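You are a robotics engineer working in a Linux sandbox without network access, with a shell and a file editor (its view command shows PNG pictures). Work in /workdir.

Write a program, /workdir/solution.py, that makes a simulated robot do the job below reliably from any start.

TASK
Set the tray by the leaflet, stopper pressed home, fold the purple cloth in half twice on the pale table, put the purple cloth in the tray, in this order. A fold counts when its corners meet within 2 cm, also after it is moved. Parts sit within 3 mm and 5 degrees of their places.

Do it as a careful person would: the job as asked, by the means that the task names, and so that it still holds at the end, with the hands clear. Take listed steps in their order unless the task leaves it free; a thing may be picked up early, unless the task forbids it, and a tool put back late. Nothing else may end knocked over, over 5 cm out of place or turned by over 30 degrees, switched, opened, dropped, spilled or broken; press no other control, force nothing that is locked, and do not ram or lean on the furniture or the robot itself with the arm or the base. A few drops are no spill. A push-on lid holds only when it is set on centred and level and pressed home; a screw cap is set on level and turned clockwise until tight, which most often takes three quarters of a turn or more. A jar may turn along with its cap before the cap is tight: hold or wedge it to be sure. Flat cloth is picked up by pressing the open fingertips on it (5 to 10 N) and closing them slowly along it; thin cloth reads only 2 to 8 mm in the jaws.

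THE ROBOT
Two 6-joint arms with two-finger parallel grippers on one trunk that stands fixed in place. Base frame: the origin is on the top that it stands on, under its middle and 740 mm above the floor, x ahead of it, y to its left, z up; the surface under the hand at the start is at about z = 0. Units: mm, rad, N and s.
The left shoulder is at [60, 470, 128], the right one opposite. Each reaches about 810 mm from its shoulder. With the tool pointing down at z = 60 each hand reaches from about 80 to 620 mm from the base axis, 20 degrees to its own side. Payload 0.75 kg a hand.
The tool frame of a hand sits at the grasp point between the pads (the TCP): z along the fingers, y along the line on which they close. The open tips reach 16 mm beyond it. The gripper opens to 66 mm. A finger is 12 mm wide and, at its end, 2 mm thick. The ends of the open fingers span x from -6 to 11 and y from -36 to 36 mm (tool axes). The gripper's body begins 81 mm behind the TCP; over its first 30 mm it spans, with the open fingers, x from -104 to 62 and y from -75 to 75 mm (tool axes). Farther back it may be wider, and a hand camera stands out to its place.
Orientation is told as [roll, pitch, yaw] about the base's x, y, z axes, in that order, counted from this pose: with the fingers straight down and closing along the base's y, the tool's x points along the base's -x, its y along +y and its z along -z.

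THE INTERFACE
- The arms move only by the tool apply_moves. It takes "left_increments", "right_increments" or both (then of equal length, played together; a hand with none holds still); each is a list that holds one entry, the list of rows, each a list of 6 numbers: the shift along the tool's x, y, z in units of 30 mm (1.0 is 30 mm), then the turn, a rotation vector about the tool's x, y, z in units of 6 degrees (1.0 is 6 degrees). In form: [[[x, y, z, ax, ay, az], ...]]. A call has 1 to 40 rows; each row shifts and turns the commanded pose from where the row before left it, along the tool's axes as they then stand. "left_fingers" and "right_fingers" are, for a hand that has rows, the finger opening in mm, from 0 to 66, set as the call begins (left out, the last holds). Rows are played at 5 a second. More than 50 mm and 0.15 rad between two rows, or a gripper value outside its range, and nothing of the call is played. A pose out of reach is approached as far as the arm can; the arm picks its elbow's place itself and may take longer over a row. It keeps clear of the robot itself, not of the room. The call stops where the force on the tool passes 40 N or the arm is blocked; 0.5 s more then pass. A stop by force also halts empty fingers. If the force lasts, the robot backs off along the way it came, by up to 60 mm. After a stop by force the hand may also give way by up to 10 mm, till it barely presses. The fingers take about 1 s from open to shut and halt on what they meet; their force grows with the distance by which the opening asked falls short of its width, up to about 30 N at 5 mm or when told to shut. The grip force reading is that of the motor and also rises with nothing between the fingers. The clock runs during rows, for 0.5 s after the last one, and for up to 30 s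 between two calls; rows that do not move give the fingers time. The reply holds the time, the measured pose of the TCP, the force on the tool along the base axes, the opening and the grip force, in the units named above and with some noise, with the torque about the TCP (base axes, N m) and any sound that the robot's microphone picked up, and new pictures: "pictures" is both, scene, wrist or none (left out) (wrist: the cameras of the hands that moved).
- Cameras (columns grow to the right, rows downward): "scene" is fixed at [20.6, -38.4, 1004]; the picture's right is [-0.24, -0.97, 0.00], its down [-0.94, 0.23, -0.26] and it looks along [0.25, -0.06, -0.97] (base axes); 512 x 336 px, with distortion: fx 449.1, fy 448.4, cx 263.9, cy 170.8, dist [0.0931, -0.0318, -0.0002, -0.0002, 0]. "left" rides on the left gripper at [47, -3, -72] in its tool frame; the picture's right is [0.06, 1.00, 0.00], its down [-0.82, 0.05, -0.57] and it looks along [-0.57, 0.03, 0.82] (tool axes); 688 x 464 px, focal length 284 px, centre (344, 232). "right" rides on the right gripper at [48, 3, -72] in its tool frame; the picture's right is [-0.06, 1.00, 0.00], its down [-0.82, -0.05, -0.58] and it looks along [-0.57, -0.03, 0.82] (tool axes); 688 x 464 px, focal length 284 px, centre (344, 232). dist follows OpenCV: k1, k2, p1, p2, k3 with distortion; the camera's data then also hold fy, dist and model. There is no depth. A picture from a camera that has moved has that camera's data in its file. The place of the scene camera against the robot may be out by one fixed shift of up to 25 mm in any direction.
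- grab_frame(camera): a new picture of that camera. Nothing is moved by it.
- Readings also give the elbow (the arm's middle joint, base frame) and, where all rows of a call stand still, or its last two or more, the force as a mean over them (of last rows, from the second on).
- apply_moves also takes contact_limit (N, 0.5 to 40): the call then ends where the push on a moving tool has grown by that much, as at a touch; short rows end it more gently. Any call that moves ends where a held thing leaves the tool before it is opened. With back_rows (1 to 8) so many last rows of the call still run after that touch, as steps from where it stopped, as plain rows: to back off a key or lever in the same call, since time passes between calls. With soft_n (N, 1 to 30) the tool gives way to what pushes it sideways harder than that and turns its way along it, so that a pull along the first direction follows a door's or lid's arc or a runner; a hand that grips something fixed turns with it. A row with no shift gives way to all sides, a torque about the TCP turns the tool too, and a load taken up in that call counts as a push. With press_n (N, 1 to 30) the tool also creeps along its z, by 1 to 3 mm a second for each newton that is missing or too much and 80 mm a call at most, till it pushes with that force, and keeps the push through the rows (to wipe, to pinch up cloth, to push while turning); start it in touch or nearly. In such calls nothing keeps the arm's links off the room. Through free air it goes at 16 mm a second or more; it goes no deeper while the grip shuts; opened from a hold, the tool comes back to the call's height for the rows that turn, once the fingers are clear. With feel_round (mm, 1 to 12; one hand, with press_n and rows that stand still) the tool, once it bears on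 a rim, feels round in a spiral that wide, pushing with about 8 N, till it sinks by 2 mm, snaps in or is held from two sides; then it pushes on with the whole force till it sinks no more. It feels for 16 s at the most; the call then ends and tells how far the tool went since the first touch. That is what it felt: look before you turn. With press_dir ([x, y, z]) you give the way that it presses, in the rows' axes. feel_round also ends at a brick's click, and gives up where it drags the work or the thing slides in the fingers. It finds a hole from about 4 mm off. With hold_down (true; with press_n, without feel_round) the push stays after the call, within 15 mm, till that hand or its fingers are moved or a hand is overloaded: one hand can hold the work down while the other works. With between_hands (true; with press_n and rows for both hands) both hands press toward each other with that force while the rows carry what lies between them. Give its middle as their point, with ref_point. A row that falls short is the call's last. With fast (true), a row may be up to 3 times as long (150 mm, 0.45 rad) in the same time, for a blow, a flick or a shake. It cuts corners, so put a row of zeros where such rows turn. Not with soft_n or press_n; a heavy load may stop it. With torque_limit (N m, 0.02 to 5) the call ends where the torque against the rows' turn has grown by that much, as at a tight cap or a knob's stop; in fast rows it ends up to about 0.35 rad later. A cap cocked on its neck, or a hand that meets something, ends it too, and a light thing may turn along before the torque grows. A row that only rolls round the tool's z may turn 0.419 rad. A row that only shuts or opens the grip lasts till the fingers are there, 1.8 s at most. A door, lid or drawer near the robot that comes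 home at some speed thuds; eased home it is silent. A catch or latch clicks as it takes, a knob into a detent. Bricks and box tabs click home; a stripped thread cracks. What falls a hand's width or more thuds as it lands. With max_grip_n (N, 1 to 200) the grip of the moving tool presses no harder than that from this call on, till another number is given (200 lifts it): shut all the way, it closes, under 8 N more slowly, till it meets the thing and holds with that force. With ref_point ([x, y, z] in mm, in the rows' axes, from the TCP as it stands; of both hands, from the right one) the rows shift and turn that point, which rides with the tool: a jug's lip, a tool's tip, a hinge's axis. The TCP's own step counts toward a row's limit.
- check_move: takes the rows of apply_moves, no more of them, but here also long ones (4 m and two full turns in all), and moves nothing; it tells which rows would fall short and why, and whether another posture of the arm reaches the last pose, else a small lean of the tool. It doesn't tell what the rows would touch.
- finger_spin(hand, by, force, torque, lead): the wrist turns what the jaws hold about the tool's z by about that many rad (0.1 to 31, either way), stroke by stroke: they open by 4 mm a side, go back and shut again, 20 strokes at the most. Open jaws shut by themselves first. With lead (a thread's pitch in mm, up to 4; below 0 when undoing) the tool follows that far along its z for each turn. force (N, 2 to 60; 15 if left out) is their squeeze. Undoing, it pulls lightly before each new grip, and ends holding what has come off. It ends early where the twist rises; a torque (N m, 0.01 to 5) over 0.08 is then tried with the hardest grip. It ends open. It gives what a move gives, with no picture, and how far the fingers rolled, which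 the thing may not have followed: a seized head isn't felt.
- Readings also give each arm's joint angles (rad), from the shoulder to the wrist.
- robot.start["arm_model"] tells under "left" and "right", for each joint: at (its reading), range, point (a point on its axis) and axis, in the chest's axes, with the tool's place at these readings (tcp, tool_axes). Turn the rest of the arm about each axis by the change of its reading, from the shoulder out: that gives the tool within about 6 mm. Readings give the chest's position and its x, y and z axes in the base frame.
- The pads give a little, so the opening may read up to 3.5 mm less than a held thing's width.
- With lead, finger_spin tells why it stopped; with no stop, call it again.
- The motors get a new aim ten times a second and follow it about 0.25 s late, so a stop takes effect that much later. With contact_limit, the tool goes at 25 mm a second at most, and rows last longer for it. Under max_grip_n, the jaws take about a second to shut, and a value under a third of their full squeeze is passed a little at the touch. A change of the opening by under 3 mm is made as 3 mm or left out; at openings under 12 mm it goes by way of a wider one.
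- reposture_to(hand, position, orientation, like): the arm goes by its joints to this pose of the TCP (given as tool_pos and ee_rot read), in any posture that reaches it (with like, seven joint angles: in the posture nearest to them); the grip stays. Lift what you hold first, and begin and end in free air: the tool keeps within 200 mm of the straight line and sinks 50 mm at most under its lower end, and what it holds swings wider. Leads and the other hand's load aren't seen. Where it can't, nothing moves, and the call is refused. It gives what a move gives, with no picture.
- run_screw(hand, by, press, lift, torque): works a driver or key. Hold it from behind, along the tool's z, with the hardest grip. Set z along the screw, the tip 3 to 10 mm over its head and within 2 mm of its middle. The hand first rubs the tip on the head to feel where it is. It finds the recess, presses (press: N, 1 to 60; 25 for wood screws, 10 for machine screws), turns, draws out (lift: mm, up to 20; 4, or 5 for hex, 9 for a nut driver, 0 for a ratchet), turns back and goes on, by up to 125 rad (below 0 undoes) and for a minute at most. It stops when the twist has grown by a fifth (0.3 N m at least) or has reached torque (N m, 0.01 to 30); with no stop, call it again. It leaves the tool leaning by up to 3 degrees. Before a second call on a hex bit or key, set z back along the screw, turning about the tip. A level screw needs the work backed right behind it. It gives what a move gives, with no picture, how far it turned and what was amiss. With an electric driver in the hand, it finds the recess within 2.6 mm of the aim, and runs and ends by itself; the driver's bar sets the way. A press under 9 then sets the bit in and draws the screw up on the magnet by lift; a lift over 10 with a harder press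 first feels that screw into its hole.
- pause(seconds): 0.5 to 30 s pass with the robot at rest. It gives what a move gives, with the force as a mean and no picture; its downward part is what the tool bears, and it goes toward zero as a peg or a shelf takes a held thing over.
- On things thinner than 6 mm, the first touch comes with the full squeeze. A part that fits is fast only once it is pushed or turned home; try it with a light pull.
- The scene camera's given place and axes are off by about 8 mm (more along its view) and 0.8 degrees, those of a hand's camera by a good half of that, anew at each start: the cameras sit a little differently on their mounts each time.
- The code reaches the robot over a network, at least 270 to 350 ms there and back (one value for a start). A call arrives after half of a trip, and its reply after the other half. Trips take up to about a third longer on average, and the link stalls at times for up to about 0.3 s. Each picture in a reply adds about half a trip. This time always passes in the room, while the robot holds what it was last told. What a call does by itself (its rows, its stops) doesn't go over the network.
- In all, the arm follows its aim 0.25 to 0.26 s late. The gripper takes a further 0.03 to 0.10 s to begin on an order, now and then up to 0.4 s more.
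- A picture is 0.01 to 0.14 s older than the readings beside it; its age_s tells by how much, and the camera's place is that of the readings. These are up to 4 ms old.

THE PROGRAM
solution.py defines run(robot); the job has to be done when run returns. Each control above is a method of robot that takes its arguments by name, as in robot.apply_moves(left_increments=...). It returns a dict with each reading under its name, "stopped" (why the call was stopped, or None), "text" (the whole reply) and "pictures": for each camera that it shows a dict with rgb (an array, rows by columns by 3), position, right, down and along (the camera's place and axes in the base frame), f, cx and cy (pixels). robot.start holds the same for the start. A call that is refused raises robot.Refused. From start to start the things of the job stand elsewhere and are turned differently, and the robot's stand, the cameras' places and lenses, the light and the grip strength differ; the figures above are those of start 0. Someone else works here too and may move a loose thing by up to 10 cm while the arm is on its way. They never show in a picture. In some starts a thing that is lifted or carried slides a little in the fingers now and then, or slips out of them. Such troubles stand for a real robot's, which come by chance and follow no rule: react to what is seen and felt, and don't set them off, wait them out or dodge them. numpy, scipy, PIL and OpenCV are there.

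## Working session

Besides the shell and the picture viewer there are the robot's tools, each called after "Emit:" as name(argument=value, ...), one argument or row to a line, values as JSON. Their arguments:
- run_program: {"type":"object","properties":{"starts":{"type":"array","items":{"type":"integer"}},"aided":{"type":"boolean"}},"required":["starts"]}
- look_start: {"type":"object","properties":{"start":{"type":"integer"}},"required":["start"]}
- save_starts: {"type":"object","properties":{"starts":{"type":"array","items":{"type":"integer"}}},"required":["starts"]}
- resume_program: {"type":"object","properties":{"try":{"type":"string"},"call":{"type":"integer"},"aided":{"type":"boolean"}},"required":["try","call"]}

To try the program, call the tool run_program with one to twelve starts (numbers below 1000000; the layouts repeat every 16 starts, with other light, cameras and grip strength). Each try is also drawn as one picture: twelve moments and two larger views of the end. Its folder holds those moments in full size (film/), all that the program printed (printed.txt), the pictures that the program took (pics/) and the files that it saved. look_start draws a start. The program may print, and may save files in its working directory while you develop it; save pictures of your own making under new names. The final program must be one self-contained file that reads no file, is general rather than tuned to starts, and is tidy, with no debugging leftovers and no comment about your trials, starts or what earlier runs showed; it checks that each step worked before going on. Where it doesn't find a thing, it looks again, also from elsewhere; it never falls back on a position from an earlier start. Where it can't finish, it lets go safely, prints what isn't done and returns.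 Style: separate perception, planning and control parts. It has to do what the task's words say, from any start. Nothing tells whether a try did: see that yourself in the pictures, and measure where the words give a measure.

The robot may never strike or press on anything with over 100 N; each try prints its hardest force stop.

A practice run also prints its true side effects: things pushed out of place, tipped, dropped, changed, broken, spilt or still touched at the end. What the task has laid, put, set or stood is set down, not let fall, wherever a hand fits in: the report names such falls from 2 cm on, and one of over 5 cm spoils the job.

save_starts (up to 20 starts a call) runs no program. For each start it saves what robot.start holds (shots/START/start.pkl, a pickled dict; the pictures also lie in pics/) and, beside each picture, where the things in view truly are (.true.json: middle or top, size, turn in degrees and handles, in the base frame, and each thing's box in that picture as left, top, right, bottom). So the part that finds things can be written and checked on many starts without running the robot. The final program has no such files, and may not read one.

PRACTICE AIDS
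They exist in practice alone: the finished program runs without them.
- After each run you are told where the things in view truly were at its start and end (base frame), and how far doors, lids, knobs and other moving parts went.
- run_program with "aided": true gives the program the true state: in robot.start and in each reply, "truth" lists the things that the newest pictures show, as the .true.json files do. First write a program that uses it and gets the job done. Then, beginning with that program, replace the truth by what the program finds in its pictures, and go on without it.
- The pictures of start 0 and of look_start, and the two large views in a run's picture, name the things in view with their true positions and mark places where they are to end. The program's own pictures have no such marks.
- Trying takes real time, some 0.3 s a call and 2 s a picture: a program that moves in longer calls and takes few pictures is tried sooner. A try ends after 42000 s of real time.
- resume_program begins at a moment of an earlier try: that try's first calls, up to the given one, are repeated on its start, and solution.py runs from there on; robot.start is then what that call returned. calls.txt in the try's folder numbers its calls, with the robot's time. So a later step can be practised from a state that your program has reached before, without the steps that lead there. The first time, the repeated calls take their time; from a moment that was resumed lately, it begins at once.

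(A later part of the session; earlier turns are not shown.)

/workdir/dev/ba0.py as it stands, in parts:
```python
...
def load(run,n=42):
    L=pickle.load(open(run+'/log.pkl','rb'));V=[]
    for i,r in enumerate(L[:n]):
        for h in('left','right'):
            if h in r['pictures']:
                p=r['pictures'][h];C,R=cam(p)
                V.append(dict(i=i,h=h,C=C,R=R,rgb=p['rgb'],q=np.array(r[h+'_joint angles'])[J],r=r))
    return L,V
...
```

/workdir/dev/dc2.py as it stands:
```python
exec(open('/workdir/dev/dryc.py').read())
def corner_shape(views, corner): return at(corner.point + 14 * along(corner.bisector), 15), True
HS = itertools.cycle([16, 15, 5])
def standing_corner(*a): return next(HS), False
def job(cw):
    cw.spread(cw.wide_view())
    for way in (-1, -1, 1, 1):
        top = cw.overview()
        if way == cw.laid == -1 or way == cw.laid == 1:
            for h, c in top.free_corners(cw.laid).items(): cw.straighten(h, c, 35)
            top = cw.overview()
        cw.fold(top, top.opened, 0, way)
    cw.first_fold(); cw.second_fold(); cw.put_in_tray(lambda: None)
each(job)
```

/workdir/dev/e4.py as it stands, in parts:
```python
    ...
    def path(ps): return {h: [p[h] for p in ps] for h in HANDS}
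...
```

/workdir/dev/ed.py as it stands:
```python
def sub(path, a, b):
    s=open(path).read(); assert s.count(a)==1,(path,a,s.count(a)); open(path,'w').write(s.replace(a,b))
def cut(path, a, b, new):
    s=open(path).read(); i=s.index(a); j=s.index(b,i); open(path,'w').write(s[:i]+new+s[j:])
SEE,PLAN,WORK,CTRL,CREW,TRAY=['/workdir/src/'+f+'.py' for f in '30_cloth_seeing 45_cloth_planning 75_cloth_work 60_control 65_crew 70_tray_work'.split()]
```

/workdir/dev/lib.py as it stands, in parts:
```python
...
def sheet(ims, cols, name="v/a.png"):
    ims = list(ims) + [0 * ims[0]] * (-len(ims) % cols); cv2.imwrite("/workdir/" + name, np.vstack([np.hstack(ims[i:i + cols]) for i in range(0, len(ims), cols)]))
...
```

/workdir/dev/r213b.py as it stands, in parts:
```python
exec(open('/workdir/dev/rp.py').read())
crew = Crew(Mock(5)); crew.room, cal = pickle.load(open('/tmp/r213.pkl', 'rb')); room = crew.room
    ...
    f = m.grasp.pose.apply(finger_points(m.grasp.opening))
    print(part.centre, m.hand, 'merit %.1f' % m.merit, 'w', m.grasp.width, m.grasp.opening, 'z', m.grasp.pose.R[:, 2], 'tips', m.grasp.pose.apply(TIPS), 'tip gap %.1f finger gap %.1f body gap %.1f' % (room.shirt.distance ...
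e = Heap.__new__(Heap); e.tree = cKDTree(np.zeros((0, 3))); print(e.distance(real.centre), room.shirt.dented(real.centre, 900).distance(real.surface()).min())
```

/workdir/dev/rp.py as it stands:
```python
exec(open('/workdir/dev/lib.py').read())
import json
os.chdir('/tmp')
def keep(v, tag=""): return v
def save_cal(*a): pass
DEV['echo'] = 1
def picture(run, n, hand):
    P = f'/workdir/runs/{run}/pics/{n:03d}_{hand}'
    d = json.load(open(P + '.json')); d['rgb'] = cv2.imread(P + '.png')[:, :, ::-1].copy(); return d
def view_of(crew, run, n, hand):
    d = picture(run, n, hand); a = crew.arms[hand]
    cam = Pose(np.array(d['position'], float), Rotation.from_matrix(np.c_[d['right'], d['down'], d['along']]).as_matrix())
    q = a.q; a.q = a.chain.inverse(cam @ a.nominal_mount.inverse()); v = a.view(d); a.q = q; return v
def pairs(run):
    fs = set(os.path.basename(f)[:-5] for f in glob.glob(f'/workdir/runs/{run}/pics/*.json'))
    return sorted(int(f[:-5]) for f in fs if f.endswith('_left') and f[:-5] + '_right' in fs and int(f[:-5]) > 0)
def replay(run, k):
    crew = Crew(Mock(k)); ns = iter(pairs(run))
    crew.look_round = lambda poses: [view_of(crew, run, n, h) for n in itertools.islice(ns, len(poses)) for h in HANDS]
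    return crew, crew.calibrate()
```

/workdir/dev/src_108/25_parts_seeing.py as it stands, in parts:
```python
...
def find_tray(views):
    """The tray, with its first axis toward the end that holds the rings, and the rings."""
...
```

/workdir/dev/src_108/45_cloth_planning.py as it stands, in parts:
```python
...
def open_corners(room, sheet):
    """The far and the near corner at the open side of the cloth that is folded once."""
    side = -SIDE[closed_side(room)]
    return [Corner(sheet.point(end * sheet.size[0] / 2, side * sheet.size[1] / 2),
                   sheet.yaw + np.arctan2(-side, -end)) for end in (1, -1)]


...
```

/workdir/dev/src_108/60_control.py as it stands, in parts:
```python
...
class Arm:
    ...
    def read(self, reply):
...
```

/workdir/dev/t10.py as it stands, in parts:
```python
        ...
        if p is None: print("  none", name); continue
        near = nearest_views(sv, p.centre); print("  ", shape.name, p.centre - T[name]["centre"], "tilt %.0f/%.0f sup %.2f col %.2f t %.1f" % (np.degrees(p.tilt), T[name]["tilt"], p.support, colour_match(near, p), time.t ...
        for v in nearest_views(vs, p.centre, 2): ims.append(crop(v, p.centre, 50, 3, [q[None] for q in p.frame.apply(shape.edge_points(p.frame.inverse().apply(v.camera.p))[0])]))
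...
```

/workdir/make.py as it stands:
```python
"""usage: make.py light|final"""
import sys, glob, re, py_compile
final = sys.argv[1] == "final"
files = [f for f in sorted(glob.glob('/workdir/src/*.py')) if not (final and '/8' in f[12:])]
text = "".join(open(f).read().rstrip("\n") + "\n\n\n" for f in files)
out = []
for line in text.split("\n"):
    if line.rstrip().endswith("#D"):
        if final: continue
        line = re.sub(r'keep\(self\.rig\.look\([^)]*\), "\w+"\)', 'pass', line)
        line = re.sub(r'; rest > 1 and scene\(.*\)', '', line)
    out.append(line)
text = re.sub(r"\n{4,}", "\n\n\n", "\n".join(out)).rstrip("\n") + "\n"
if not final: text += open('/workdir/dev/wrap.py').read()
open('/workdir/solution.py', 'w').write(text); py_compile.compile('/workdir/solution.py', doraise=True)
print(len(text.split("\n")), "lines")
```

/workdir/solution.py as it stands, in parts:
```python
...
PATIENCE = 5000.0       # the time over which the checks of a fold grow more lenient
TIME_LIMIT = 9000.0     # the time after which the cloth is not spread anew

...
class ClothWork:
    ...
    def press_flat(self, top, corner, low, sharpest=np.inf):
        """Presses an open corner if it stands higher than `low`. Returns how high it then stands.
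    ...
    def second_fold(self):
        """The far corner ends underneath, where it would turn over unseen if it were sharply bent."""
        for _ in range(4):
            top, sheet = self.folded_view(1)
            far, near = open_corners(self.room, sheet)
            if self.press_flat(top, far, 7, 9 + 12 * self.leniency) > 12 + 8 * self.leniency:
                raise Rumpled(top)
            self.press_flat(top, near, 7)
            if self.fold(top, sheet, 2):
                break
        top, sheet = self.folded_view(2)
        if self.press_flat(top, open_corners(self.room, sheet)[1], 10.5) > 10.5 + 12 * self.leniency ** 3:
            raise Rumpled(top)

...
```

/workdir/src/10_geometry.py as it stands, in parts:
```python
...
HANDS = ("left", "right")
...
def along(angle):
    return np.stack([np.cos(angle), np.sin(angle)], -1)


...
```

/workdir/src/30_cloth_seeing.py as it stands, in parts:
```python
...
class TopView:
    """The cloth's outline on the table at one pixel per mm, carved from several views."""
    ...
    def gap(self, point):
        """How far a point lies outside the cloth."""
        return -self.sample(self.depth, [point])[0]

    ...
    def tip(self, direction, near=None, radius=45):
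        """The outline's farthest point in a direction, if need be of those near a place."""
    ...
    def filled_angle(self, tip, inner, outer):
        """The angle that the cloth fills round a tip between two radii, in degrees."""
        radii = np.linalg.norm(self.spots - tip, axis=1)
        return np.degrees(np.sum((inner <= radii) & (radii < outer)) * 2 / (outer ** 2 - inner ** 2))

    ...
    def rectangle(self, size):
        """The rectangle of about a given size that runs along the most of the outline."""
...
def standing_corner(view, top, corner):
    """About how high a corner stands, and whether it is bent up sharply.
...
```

Emit:
resume_program(
  try="108_start213",
  call=23,
)

```text
start 213: the program ran to its end; ended at 228 s after 32 calls; force stops 0; side effects: none; picture: runs/110_start213/film.png
truly, at the start (base frame, mm): compress tray middle [355.0, -409.0, 11.0], turned -110.0 degrees; teal flask middle [234.0, 309.0, 18.0], turned -9.0 degrees; dipping bowl middle [447.0, -65.0, 21.0], turned -150.0 degrees; cork stopper middle [305.0, 186.0, 21.0], turned -99.0 degrees; purple cloth middle [298.0, -55.0, 18.0], its own corners [[336.0, -20.0, 2.0], [343.0, -150.0, 1.0], [275.0, 8.0, 34.0], [270.0, 65.0, 4.0]], 24% lying open; pale table top [335.0, -110.0, 0.0], turned -90.0 degrees; tray top [370.0, -367.0, 8.0], turned -110.0 degrees; small board middle [296.0, 187.0, 10.0], turned -99.0 degrees; leaflet middle [620.0, -110.0, 133.0], turned -90.0 degrees; yellow t-shirt middle [323.0, 395.0, 34.0], its own corners (two of the hem, then the upper outer ends) [[262.0, 393.0, 2.0], [320.0, 398.0, 1.0], [357.0, 302.0, 1.0], [280.0, 466.0, 1.0]], the middle of its top edge [407.0, 381.0, 2.0], 19% lying open
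truly, at the end (base frame, mm): compress tray middle [355.0, -409.0, 11.0], turned -110.0 degrees; teal flask middle [133.0, -36.0, 36.0], turned -88.0 degrees; dipping bowl middle [447.0, -65.0, 21.0], turned -150.0 degrees; cork stopper middle [305.0, 185.0, 21.0], turned -99.0 degrees; purple cloth middle [298.0, -55.0, 18.0], its own corners [[336.0, -20.0, 2.0], [343.0, -150.0, 1.0], [275.0, 8.0, 34.0], [270.0, 65.0, 4.0]], 24% lying open; pale table top [335.0, -110.0, 0.0], turned -90.0 degrees; tray top [370.0, -367.0, 8.0], turned -110.0 degrees; yellow t-shirt middle [324.0, 395.0, 34.0], its own corners (two of the hem, then the upper outer ends) [[262.0, 393.0, 2.0], [320.0, 398.0, 1.0], [357.0, 302.0, 1.0], [280.0, 466.0, 1.0]], the middle of its top edge [407.0, 381.0, 2.0], 19% lying open; small board middle [296.0, 186.0, 10.0], turned -99.0 degrees
cal True Leaflet(foot=np.float64(528.0), slant=np.float64(0.010000000000000231)) 309 [0.8 2.6]
found flask [263 288 18.2] tilt 91 sup 0.75
found stopper [307 183 19.2] tilt 2 sup 0.69
found bowl [446 -68 21.1] tilt 0 sup 0.65
plan flask (left -7.93 21 False -4.24 [0.1 -0.1 -1.0] [130 -40 36] 0)
seen left flask [262 289 18.8] tilt 95 sup 0.74 last 0.739
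gripped [0.4 -0.1 -0.6] 19.8 33.3
held [0.9 0.4 3.6] [1.1 0.0 -6.0] 0.685
held [0.1 0.0 2.4] [2.6 0.0 -8.2] 0.694
held [-0.5 0.1 0.5] [-0.6 0.0 1.5] 0.689
lowered [0.3 -0.0 0.1] [-0.6 0.1 4.3] 19.8
pressedlook [-0.6 0.0 1.5] 0.685
check flask [132 -38 36] tilt 0 sup 0.75 [-234 487 -8.0]
Not done: setting the tray and folding the cloth and putting it in the tray (short test over).
END (setting the tray folding the cloth and putting it in the tray)  None
```

```bash
cd /workdir; cat runs/110_start213/printed.txt | cut -c1-200 | tail -40
```

```text
cal True Leaflet(foot=np.float64(528.0), slant=np.float64(0.010000000000000231)) 309 [0.8 2.6]
found flask [263 288 18.2] tilt 91 sup 0.75
found stopper [307 183 19.2] tilt 2 sup 0.69
found bowl [446 -68 21.1] tilt 0 sup 0.65
plan flask (left -7.93 21 False -4.24 [0.1 -0.1 -1.0] [130 -40 36] 0)
seen left flask [262 289 18.8] tilt 95 sup 0.74 last 0.739
gripped [0.4 -0.1 -0.6] 19.8 33.3
held [0.9 0.4 3.6] [1.1 0.0 -6.0] 0.685
held [0.1 0.0 2.4] [2.6 0.0 -8.2] 0.694
held [-0.5 0.1 0.5] [-0.6 0.0 1.5] 0.689
lowered [0.3 -0.0 0.1] [-0.6 0.1 4.3] 19.8
pressedlook [-0.6 0.0 1.5] 0.685
check flask [132 -38 36] tilt 0 sup 0.75 [-234 487 -8.0]
Not done: setting the tray and folding the cloth and putting it in the tray (short test over).
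END (setting the tray folding the cloth and putting it in the tray)  None
```

```bash
cd /workdir && python3 - <<'EOF'
from PIL import Image
import glob,json,os
P='runs/108_start211/pics/'
fs=sorted((os.path.basename(f)[:-5] for f in glob.glob(P+'*.json')), key=lambda f:(int(f.split('_')[0]),f))[-26:]
W=Image.new('RGB',(344*5,232*4))
for i,f in enumerate(fs):
    print(i,f,json.load(open(P+f+'.json'))['position'])
for i,f in enumerate(fs[3:23]):
    W.paste(Image.open(P+f+'.png').resize((344,232)),((i%5)*344,(i//5)*232))
W.save('/tmp/m211.png')
EOF
```

```text
0 866_left [247.4, 135.9, 118.9]
1 875_left [248.4, 139.3, 116.6]
2 876_left [294.0, 137.6, 119.2]
3 880_left [270.1, 86.2, 158.2]
4 880_right [279.9, -4.3, 161.7]
5 901_left [201.9, 194.4, 312.7]
6 901_right [196.6, -212.0, 311.9]
7 902_left [332.0, 193.3, 312.3]
8 902_right [328.2, -211.6, 312.0]
9 904_left [347.5, 84.1, 121.4]
10 911_left [348.4, 83.7, 120.2]
11 913_left [202.3, 193.2, 311.6]
12 913_right [196.9, -213.8, 310.6]
13 914_left [333.9, 195.0, 312.0]
14 914_right [329.7, -210.2, 311.7]
15 915_right [287.2, -370.7, 242.1]
16 916_right [353.9, -350.5, 241.8]
17 917_right [422.3, -371.3, 241.2]
18 920_right [345.5, -60.8, 148.5]
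19 936_right [261.9, -253.4, 260.4]
20 938_right [270.5, -389.6, 259.9]
21 939_right [258.6, -399.4, 254.0]
22 940_right [420.2, -394.3, 254.7]
23 941_right [288.6, -371.0, 240.6]
24 942_right [353.1, -348.7, 242.1]
25 943_right [421.2, -372.8, 241.8]
```

View /tmp/m211.png

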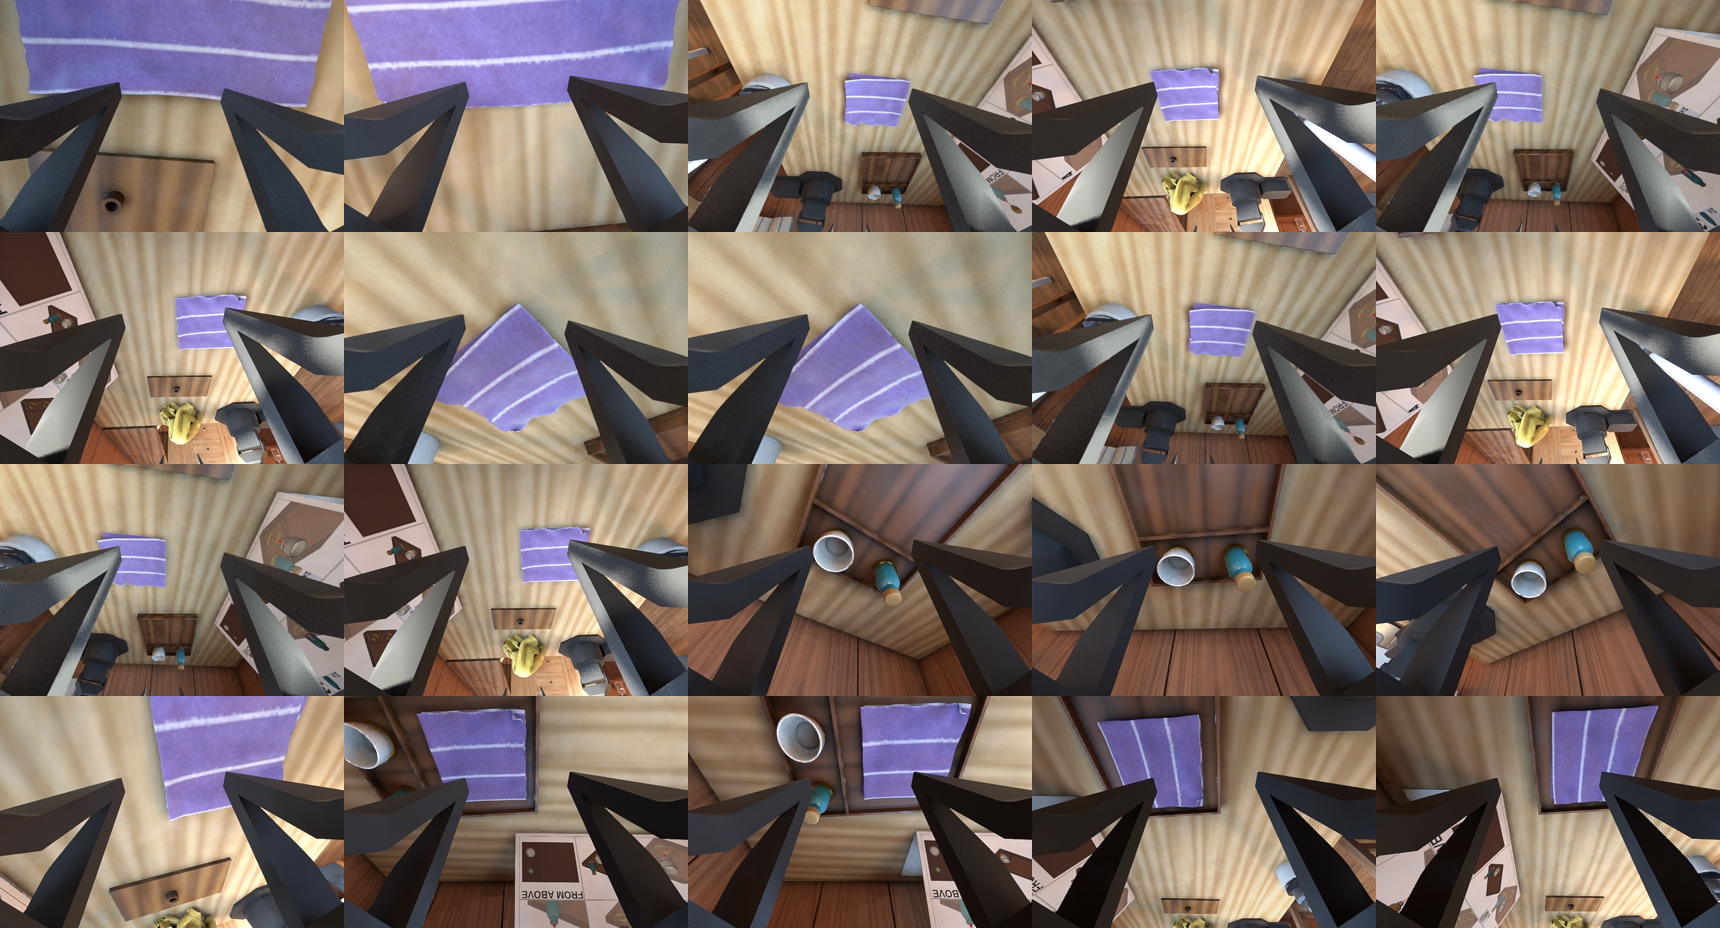

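```bash
nproc; cd /workdir && cat > dev/h108.py <<'EOF'
exec(open('/workdir/dev/rp.py').read())
def say(*a): pass
for s in eval(sys.argv[1]):
    run = f'108_start{s}'; last = pairs(run)[-1]
    fs = sorted((int(f.split('_')[0]), f.split('_')[1]) for f in (os.path.basename(f)[:-5] for f in glob.glob(f'/workdir/runs/{run}/pics/*.json')))
    ov = pairs(run)[-4:-2]
    low = [(n, h) for n, h in fs if ov[1] < n < last - 1]
    if len(sys.argv) > 2 or not low: print(s, ov, low); continue
    crew, views = replay(run, s % 16); crew.room.tray, _ = find_tray(views)
    top = TopView([view_of(crew, run, n, h) for n in ov for h in HANDS]); sh = top.rectangle(np.array([145., 145.]))
    corner = open_corners(crew.room, sh)[1]; out = []
    for n, h in low:
        v = view_of(crew, run, n, h); lo = TopView([v], 0.0); sd = lo.tip(-along(corner.bisector), corner.point, 80)
        out.append((round(float(standing_corner(v, top, corner)[0]), 1), round(lo.filled_angle(sd, 12, 25)), round(lo.filled_angle(sd, 3, 12))))
    print(s, out, 'sup %.2f' % sh.support, 'gap %.1f' % top.gap(corner.point), np.array(sh.size[:2]) - 145, flush=True)
EOF
(timeout 50 python3 dev/h108.py "[211,214,218,209,208,210]" > /tmp/h1 2>&1 &  timeout 50 python3 dev/h108.py "[216,215,212,217,219]" > /tmp/h2 2>&1; wait); cat /tmp/h1 /tmp/h2; python3 dev/h108.py "[208,209,210,211,212,214,215,216,217,218,219]" q
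```

```text
2
Traceback (most recent call last):
  File "/workdir/dev/h108.py", line 11, in <module>
    corner = open_corners(crew.room, sh)[1]; out = []
             ~~~~~~~~~~~~^^^^^^^^^^^^^^^
  File "<string>", line 1711, in open_corners
  File "<string>", line 1623, in closed_side
  File "<string>", line 1458, in work_centre
AttributeError: 'NoneType' object has no attribute 'distance'
Traceback (most recent call last):
  File "/workdir/dev/h108.py", line 11, in <module>
    corner = open_corners(crew.room, sh)[1]; out = []
             ~~~~~~~~~~~~^^^^^^^^^^^^^^^
  File "<string>", line 1711, in open_corners
  File "<string>", line 1623, in closed_side
  File "<string>", line 1458, in work_centre
AttributeError: 'NoneType' object has no attribute 'distance'
208 [616, 617] [(619, 'right'), (627, 'right'), (629, 'left'), (629, 'right')]
209 [1688, 1689] [(1691, 'left'), (1699, 'left'), (1708, 'left')]
210 [345, 346] [(348, 'left')]
211 [901, 902] [(904, 'left'), (911, 'left')]
212 [606, 607] [(609, 'right')]
214 [1041, 1042] [(1044, 'left')]
215 [567, 568] [(570, 'left')]
216 [939, 940] [(942, 'left')]
217 [781, 782] [(784, 'left')]
218 [564, 565] [(568, 'left'), (576, 'left')]
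219 [453, 454] [(457, 'left')]
```

```bash
cd /workdir && sed -i 's/crew.room.tray, _ = find_tray(views)/crew.map_room(views)/; s/^    low = \[/    if s == 208: last = 630\n    low = [/' dev/h108.py && (timeout 40 python3 dev/h108.py "[211,218,214]" > /tmp/h1 2>&1 &  timeout 40 python3 dev/h108.py "[209,208,216]" > /tmp/h2 2>&1; wait); cat /tmp/h1 /tmp/h2
```

```text
211 [(10.1, 136, 153), (6.9, 115, 130)] sup 0.86 gap 6.6 [7. 3.]
218 [(12.7, 98, 132), (4.5, 129, 169)] sup 0.90 gap 5.6 [5.5 0.5]
214 [(7.0, 118, 143)] sup 0.90 gap 7.0 [6. 0.]
209 [(15.9, 74, 81), (14.1, 83, 80), (14.1, 81, 76)] sup 0.89 gap 9.9 [ 5. -2.]
208 [(21.6, 85, 98), (10.9, 105, 106)] sup 0.94 gap 10.4 [7.5 1.5]
216 [(9.5, 128, 160)] sup 0.95 gap 5.5 [8. 4.]
```

```bash
cd /workdir && grep -h "^sheet 2" runs/107_start{193,194,196,197,198,199,200,203,204,205,206,207}/log.txt 2>/dev/null | head -3; head -12 dev/f2.py | cut -c1-220; timeout 20 python3 dev/f2.py 107 2>&1 | cut -c1-200 | head -50
```

```text
import glob,re,os,numpy as np,sys
rows=[]
for d in sorted(glob.glob('/workdir/runs/*_start*')):
    r=int(d.split('/')[-1][:3])
    if r not in (86,90,104,106,107,108) or not os.path.exists(d+'/log.txt'): continue
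    last=before=None; H=[]; s1=''; armed=False
    for l in open(d+'/log.txt'):
        w=l.split()
        if len(w)<4: continue
        c=np.array([[int(v) for v in m] for m in re.findall(r'\((-?\d+) (-?\d+) (-?\d+)\)',l)])
        br=[[float(x) for x in b.split()] for b in re.findall(r'\[([-\d. ]+)\]',l)]
        if w[2] in('overview','HEIGHT') and len(c)==4: last=c
104_174@389  T 10 far (  0  -3  1)/1 near (  2  -1  2)/1 -> ( -2   5  1)(  6   0  1)( -4   0  2)(  2   0  4) | ex 6,-2 c -1 -0 5 2 H 1.37 3.59 | ex 5,1 sup 0.914
106_185@317  T 12 far (  1  -4  2)/1 near (  1  -2  6)/3 -> (  0   2  1)(  6  -5  1)( -2   1  5)(  0  -1  7) | ex 6,-1 c -2 1 7 4 H -1.01 5.92 | ex 4,5 sup 0.952
104_162@608  T 12 far (  0  -4  5)/4 near ( -3  -4  6)/3 -> (  0   3  1)(  8  -4  1)( -1   1  7)(  0  -1  8) | ex 6,-1 c -1 -1 6 4 H 5.74 7.33 5.89p | ex 6,2 sup 0.96
090_152@277  T 12 far ( -2   1  3)/1 near ( -4  -5  7)/5 -> ( -1  -1  2)(  7  -3  1)(  0   5  6)(  0   1  6) | ex 10,-0 c -1 -2 5 2 H  | ex 6,4 sup 0.977
107_205@914  T 13 far (  0  -1  1)/1 near (  0  -7  7)/1 -> ( -1   0  4)(  8  -3  2)( -2   4  5)(  1   0 11) | ex 8,-1 c -2 1 11 4 H 1.21 9.68 8.15p | ex 5,4 sup 0.94
107_200@309  T 14 far ( -3   2  5)/1 near (  0  -5  9)/1 -> ( -2   0  2)(  8  -3  1)( -4   3  2)(  2   0 10) | ex 8,-0 c -2 -0 8 5 H 3.53 10.9 9.53p | ex 6,4 sup 0.96
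090_144@344  T 14 far ( -3  -6 14)/1 near ( -1   2  1)/1 -> ( -3  -2  1)( 10  -3  1)( -1   2  1)(  1   6  2) | ex 6,-1 c 4 4 8 -1 H  | ex 6,2 sup 0.871
086_102@222  T 15 far (  3  -1  3)/2 near (  7 -12  8)/1 -> ( -3   1  1)(  8  -4  1)( -4   2  7)(  3  -1 12) | ex 9,-8 c -1 0 9 3 H  | ex 8,2 sup 0.9
107_203@375  T 15 far ( -6   2  2)/1 near (  0   0  6)/5 -> ( -4   0  3)(  8  -2  1)( -3   2 10)(  3   0  8) | ex 8,-2 c 12 1 6 6 H -0.513 5.34 | ex 7,2 sup 0.955
090_157@299  T 15 far ( -5   0 15)/1 near ( -3  -6  2)/1 -> (  0   0  2)( 10  -4  1)( -2   4  3)(  0   0  5) | ex 8,-3 c -3 -2 3 7 H  | ex 6,2 sup 0.965
106_179@1057 T 15 far (  3 -11  5)/1 near (  8   2  8)/1 -> ( -3   6  2)(  2  -3  1)( -2  -2  1)(  4   2 14) | ex 7,-3 c 0 -1 5 8 H 8.97 7.79p 4.41 | ex 5,1 sup 0.923
107_193@720  T 17 far (-16   0  9)/1 near ( -3   0  5)/4 -> ( -3  -3  4)( 11  -2  5)( -2   5 13)(  2   2 10) | ex 8,-4 c 2 1 13 3 H 7.96 5.3p 15.4 7.85p | ex 7,-0 sup 0.943
106_186@366  T 17 far (  6  -3  2)/1 near ( -2   3  2)/2 -> ( -1   8  1)( 11  -2  1)(  1  -1  2)( -4   1  3) | ex 5,-5 c 1 0 4 3 H 2.72 1.02 | ex 6,-2 sup 0.924
107_204@292  T 17 far ( -4   4  5)/5 near ( -3   2  5)/3 -> ( -2  -2  1)(  8   3  1)( -4  -6  8)(  2   2  6) | ex 10,-4 c 5 3 -1 1 H 5.47 5.92 | ex 8,-0 sup 0.937
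107_194@553  T 17 far ( -5  -2  2)/1 near (  0  -2  6)/1 -> ( -1  -3  4)( 10  -4  1)( -4   6  2)(  1   3 11) | ex 6,-4 c -1 -0 4 5 H 3.86 10 6.54p | ex 7,2 sup 0.95
107_206@320  T 17 far ( -1   3  1)/1 near (  0   4  2)/2 -> (  8   1  1)( -5   9  1)(  5  -4  4)( -5  -1  2) | ex 5,-3 c 1 1 4 4 H 0.691 3.29 | ex 9,2 sup 0.785
090_140@276  T 18 far (  5   2 16)/1 near (  7  13  7)/1 -> ( -3  -7  3)(  3   2  1)( -3  -2  3)(  8   6  6) | ex 8,-5 c 10 8 4 -2 H  | ex 8,-0 sup 0.889
090_129@400  T 19 far (-11  -5  9)/9 near ( -4   0  1)/1 -> ( -1   1  1)( 11  -5  9)( -4   4  6)(  1  -1 10) | ex 10,-6 c 1 -1 6 9 H  | ex 7,0 sup 0.932
106_180@936  T 21 far ( 15  17  4)/1 near ( -4  -3  1)/1 -> (  4 -14  7)(  1   5  1)( -1  -1  5)( -9   1  1) | ex 10,-2 c 6 6 1 0 H 11.4 9.12p 3.57 | ex 8,0 sup 0.875
107_196@777  T 23 far (  6  -3  4)/3 near (-14  14  9)/4 -> (  0   2  1)( -9   0  1)(  3 -18  8)(  0   0 15) | ex 10,-3 c 7 5 2 2 H 8.14 6.58p 20.5 8.76p | ex 8,0 sup 0.95
107_196@339  T 23 far (  9 -11  2)/1 near ( -9   2  1)/1 -> ( 14   9  1)( -3  -6  1)( -2  -4  1)(  2   4  2) | ex 10,-2 c 7 2 1 1 H 3.47 2.02 | ex 6,1 sup 0.897
107_197@392  T 24 far (  4   5  4)/1 near (  7  -5 17)/3 -> ( -4 -10  1)(  1   0  2)( -1   5  5)(  8   0 19) | ex 5,0 c 5 3 -1 0 H 2.16 12.4 11.4p 11p | ex 6,4 sup 0.9
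106_176@412  T 30 far (-12 -13  7)/4 near (  5  -5 11)/1 -> (  6   0  2)(  3 -10  4)(-10   6  5)( -3   0 30) | ex 8,-1 c 8 3 -1 2 H 5.29 12.5 8.07p | ex 8,0 sup 0.81
107_198@863  T 31 far ( -5  -1 10)/1 near ( -2   2  3)/1 -> (  1 -10  3)( 29   0  1)( -2   0  1)( -1   5  9) | ex 8,-2 c 0 -0 6 6 H 8.83 7.66p 7.29 5.1p | ex 4,6 sup 0.828
106_180@733  T 32 far (-14   1  4)/1 near ( -7   2  1)/1 -> ( -2   3  1)( 17  12  6)( -3 -10  1)(  2  -3  2) | ex 12,-3 c 5 4 1 -1 H 5.25 3.46 | ex 10,0 sup 0.809
107_193@594  T 34 far ( -8   0 10)/1 near ( 13  16  6)/1 -> (-11   0  2)( 17 -11  3)( -1   0  6)(  1  18 12) | ex 6,-4 c 0 3 12 5 H 9.91 7.92p 13.7 6.21p | ex 10,-2 sup 0.822
107_199@378  T 36 far (-12  -2  1)/1 near ( -9  14  3)/1 -> (  3  -5  3)( 27 -13  5)( -3   5  1)( -4   5  5) | ex 10,-0 c 2 12 10 7 H 1.77 7.32 3.78p | ex 9,2 sup 0.791
107_205@757  T 38 far ( -3  13  1)/1 near (  7  -5  7)/1 -> ( 12 -12  6)(  3  15  1)(-20   6  2)( -3  -6  6) | ex 6,-7 c -2 -0 6 3 H 1.12 7.6 5.58p | ex 18,-0 sup 0.75
104_175@524  T 40 far (-14  -2  1)/1 near ( -3  -3  7)/1 -> (-30  20  2)(  4   0  1)( -1  -1  1)(  1   0  9) | ex 8,-4 c -0 1 7 8 H 1.13 11.4 9.2p | ex 17,1 sup 0.751
106_180@601  T 48 far (-17  11  1)/1 near ( -7  12  1)/1 -> (-30 -24  7)(  3   5  4)( -2  -5  2)(  2  11  1) | ex 8,-6 c 12 10 5 -2 H 4.7 5.1 | ex 23,6 sup 0.628
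107_205@601  T115 far ( -1  -4  2)/1 near ( -6  -2  1)/1 -> ( 18  33  1)(  1 -41  2)(-32  69  2)( -1 -33  1) | ex 7,-0 c -1 2 4 3 H 1.33 3.53 | ex 20,27 sup 0.57
104_167@647  T116 far ( 10   2  5)/2 near ( -7   2  3)/1 -> (  1 -33  6)( 23  33  1)(-36  66  4)( -1 -44  6) | ex 8,-3 c 3 2 6 7 H 4.71 7.26 5.17p | ex 2,24 sup 0.521
```

```bash
cd /workdir && python3 - <<'EOF'
exec(open('/workdir/dev/ed.py').read())
sub(WORK, """        if self.press_flat(top, open_corners(self.room, sheet)[1], 10.5) > 10.5 + 12 * self.leniency ** 3:
""", """        corner, late = open_corners(self.room, sheet)[1], self.leniency ** 3
        if sheet.support < 0.88 - 0.2 * late or self.press_flat(top, corner, 10.5) > 10.5 + 12 * late:
""")
EOF
python3 make.py light && timeout 40 python3 dev/dc2.py "[7]" q 2>&1 | tail -2 | cut -c1-250; python3 make.py final && cp solution.py dev/solution_final.py && cp -r src dev/src_111 && sed -i 's/^TIME_LIMIT = 9000.0/TIME_LIMIT = 3000.0/' solution.py && cp solution.py dev/solution_111.py && diff dev/solution_108.py solution.py; awk 'length>120' solution.py | wc -l; python3 -c "import solution; print('imports')"
```

```text
3266 lines
7 ok None [275.  20.] 4689 [22, 9] []
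3106 lines
11a12
> from copy import copy
936a938,943
>     def dented(self, place, radius):
>         """The heap as it is once it has given way round a place."""
>         heap, points = copy(self), self.tree.data
>         heap.tree = cKDTree(points[np.linalg.norm(points[:, :2] - place[:2], axis=1) > radius])
>         return heap
> 
1193c1200
<     awkward: list = field(default_factory=list)     # the grasps that have ended in a setback
---
>     awkward: list = field(default_factory=list)     # the grasps that have not worked
1379a1387,1394
> def gentlest_move(room, arms, part, home):
>     """The next move for a part, or None. The fingers brush the shirt only as far as they have to."""
>     hemmed_in = part.support > 0.5 and room.shirt.distance(part.centre) < 60
>     rooms = [room] + [replace(room, shirt=room.shirt.dented(part.centre, radius))
>                       for radius in (45, 60, 80, 110) if hemmed_in]
>     return next(filter(None, (plan_move(each, arms, part, home) for each in rooms)), None)
> 
> 
2231a2247
>         self.room.awkward.append(grasp.pose)
2399c2415
<         move = part and plan_move(self.room, self.arms, part, self.home(shape))
---
>         move = part and gentlest_move(self.room, self.arms, part, self.home(shape))
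2453c2469,2470
< PATIENCE = 5000.0   # the time after which the cloth is not spread anew
---
> PATIENCE = 5000.0       # the time over which the checks of a fold grow more lenient
> TIME_LIMIT = 3000.0     # the time after which the cloth is not spread anew
2489c2506
<         """How much untidiness is put up with. It grows as the time runs out."""
---
>         """How much untidiness is put up with. It grows as the time goes by."""
2491a2509,2512
>     @property
>     def out_of_time(self):
>         return self.rig.reply["clock"] > TIME_LIMIT
> 
2863c2884
<             if self.leniency == 1 or turns > 3 and flat and not top.hems_are_straight(7):
---
>             if self.out_of_time or turns > 3 and flat and not top.hems_are_straight(7):
3013c3034,3035
<         if self.press_flat(top, open_corners(self.room, sheet)[1], 10.5) > 10.5 + 12 * self.leniency ** 3:
---
>         corner, late = open_corners(self.room, sheet)[1], self.leniency ** 3
>         if sheet.support < 0.88 - 0.2 * late or self.press_flat(top, corner, 10.5) > 10.5 + 12 * late:
3030c3052
<             if self.leniency == 1:
---
>             if self.out_of_time:
0
imports
```

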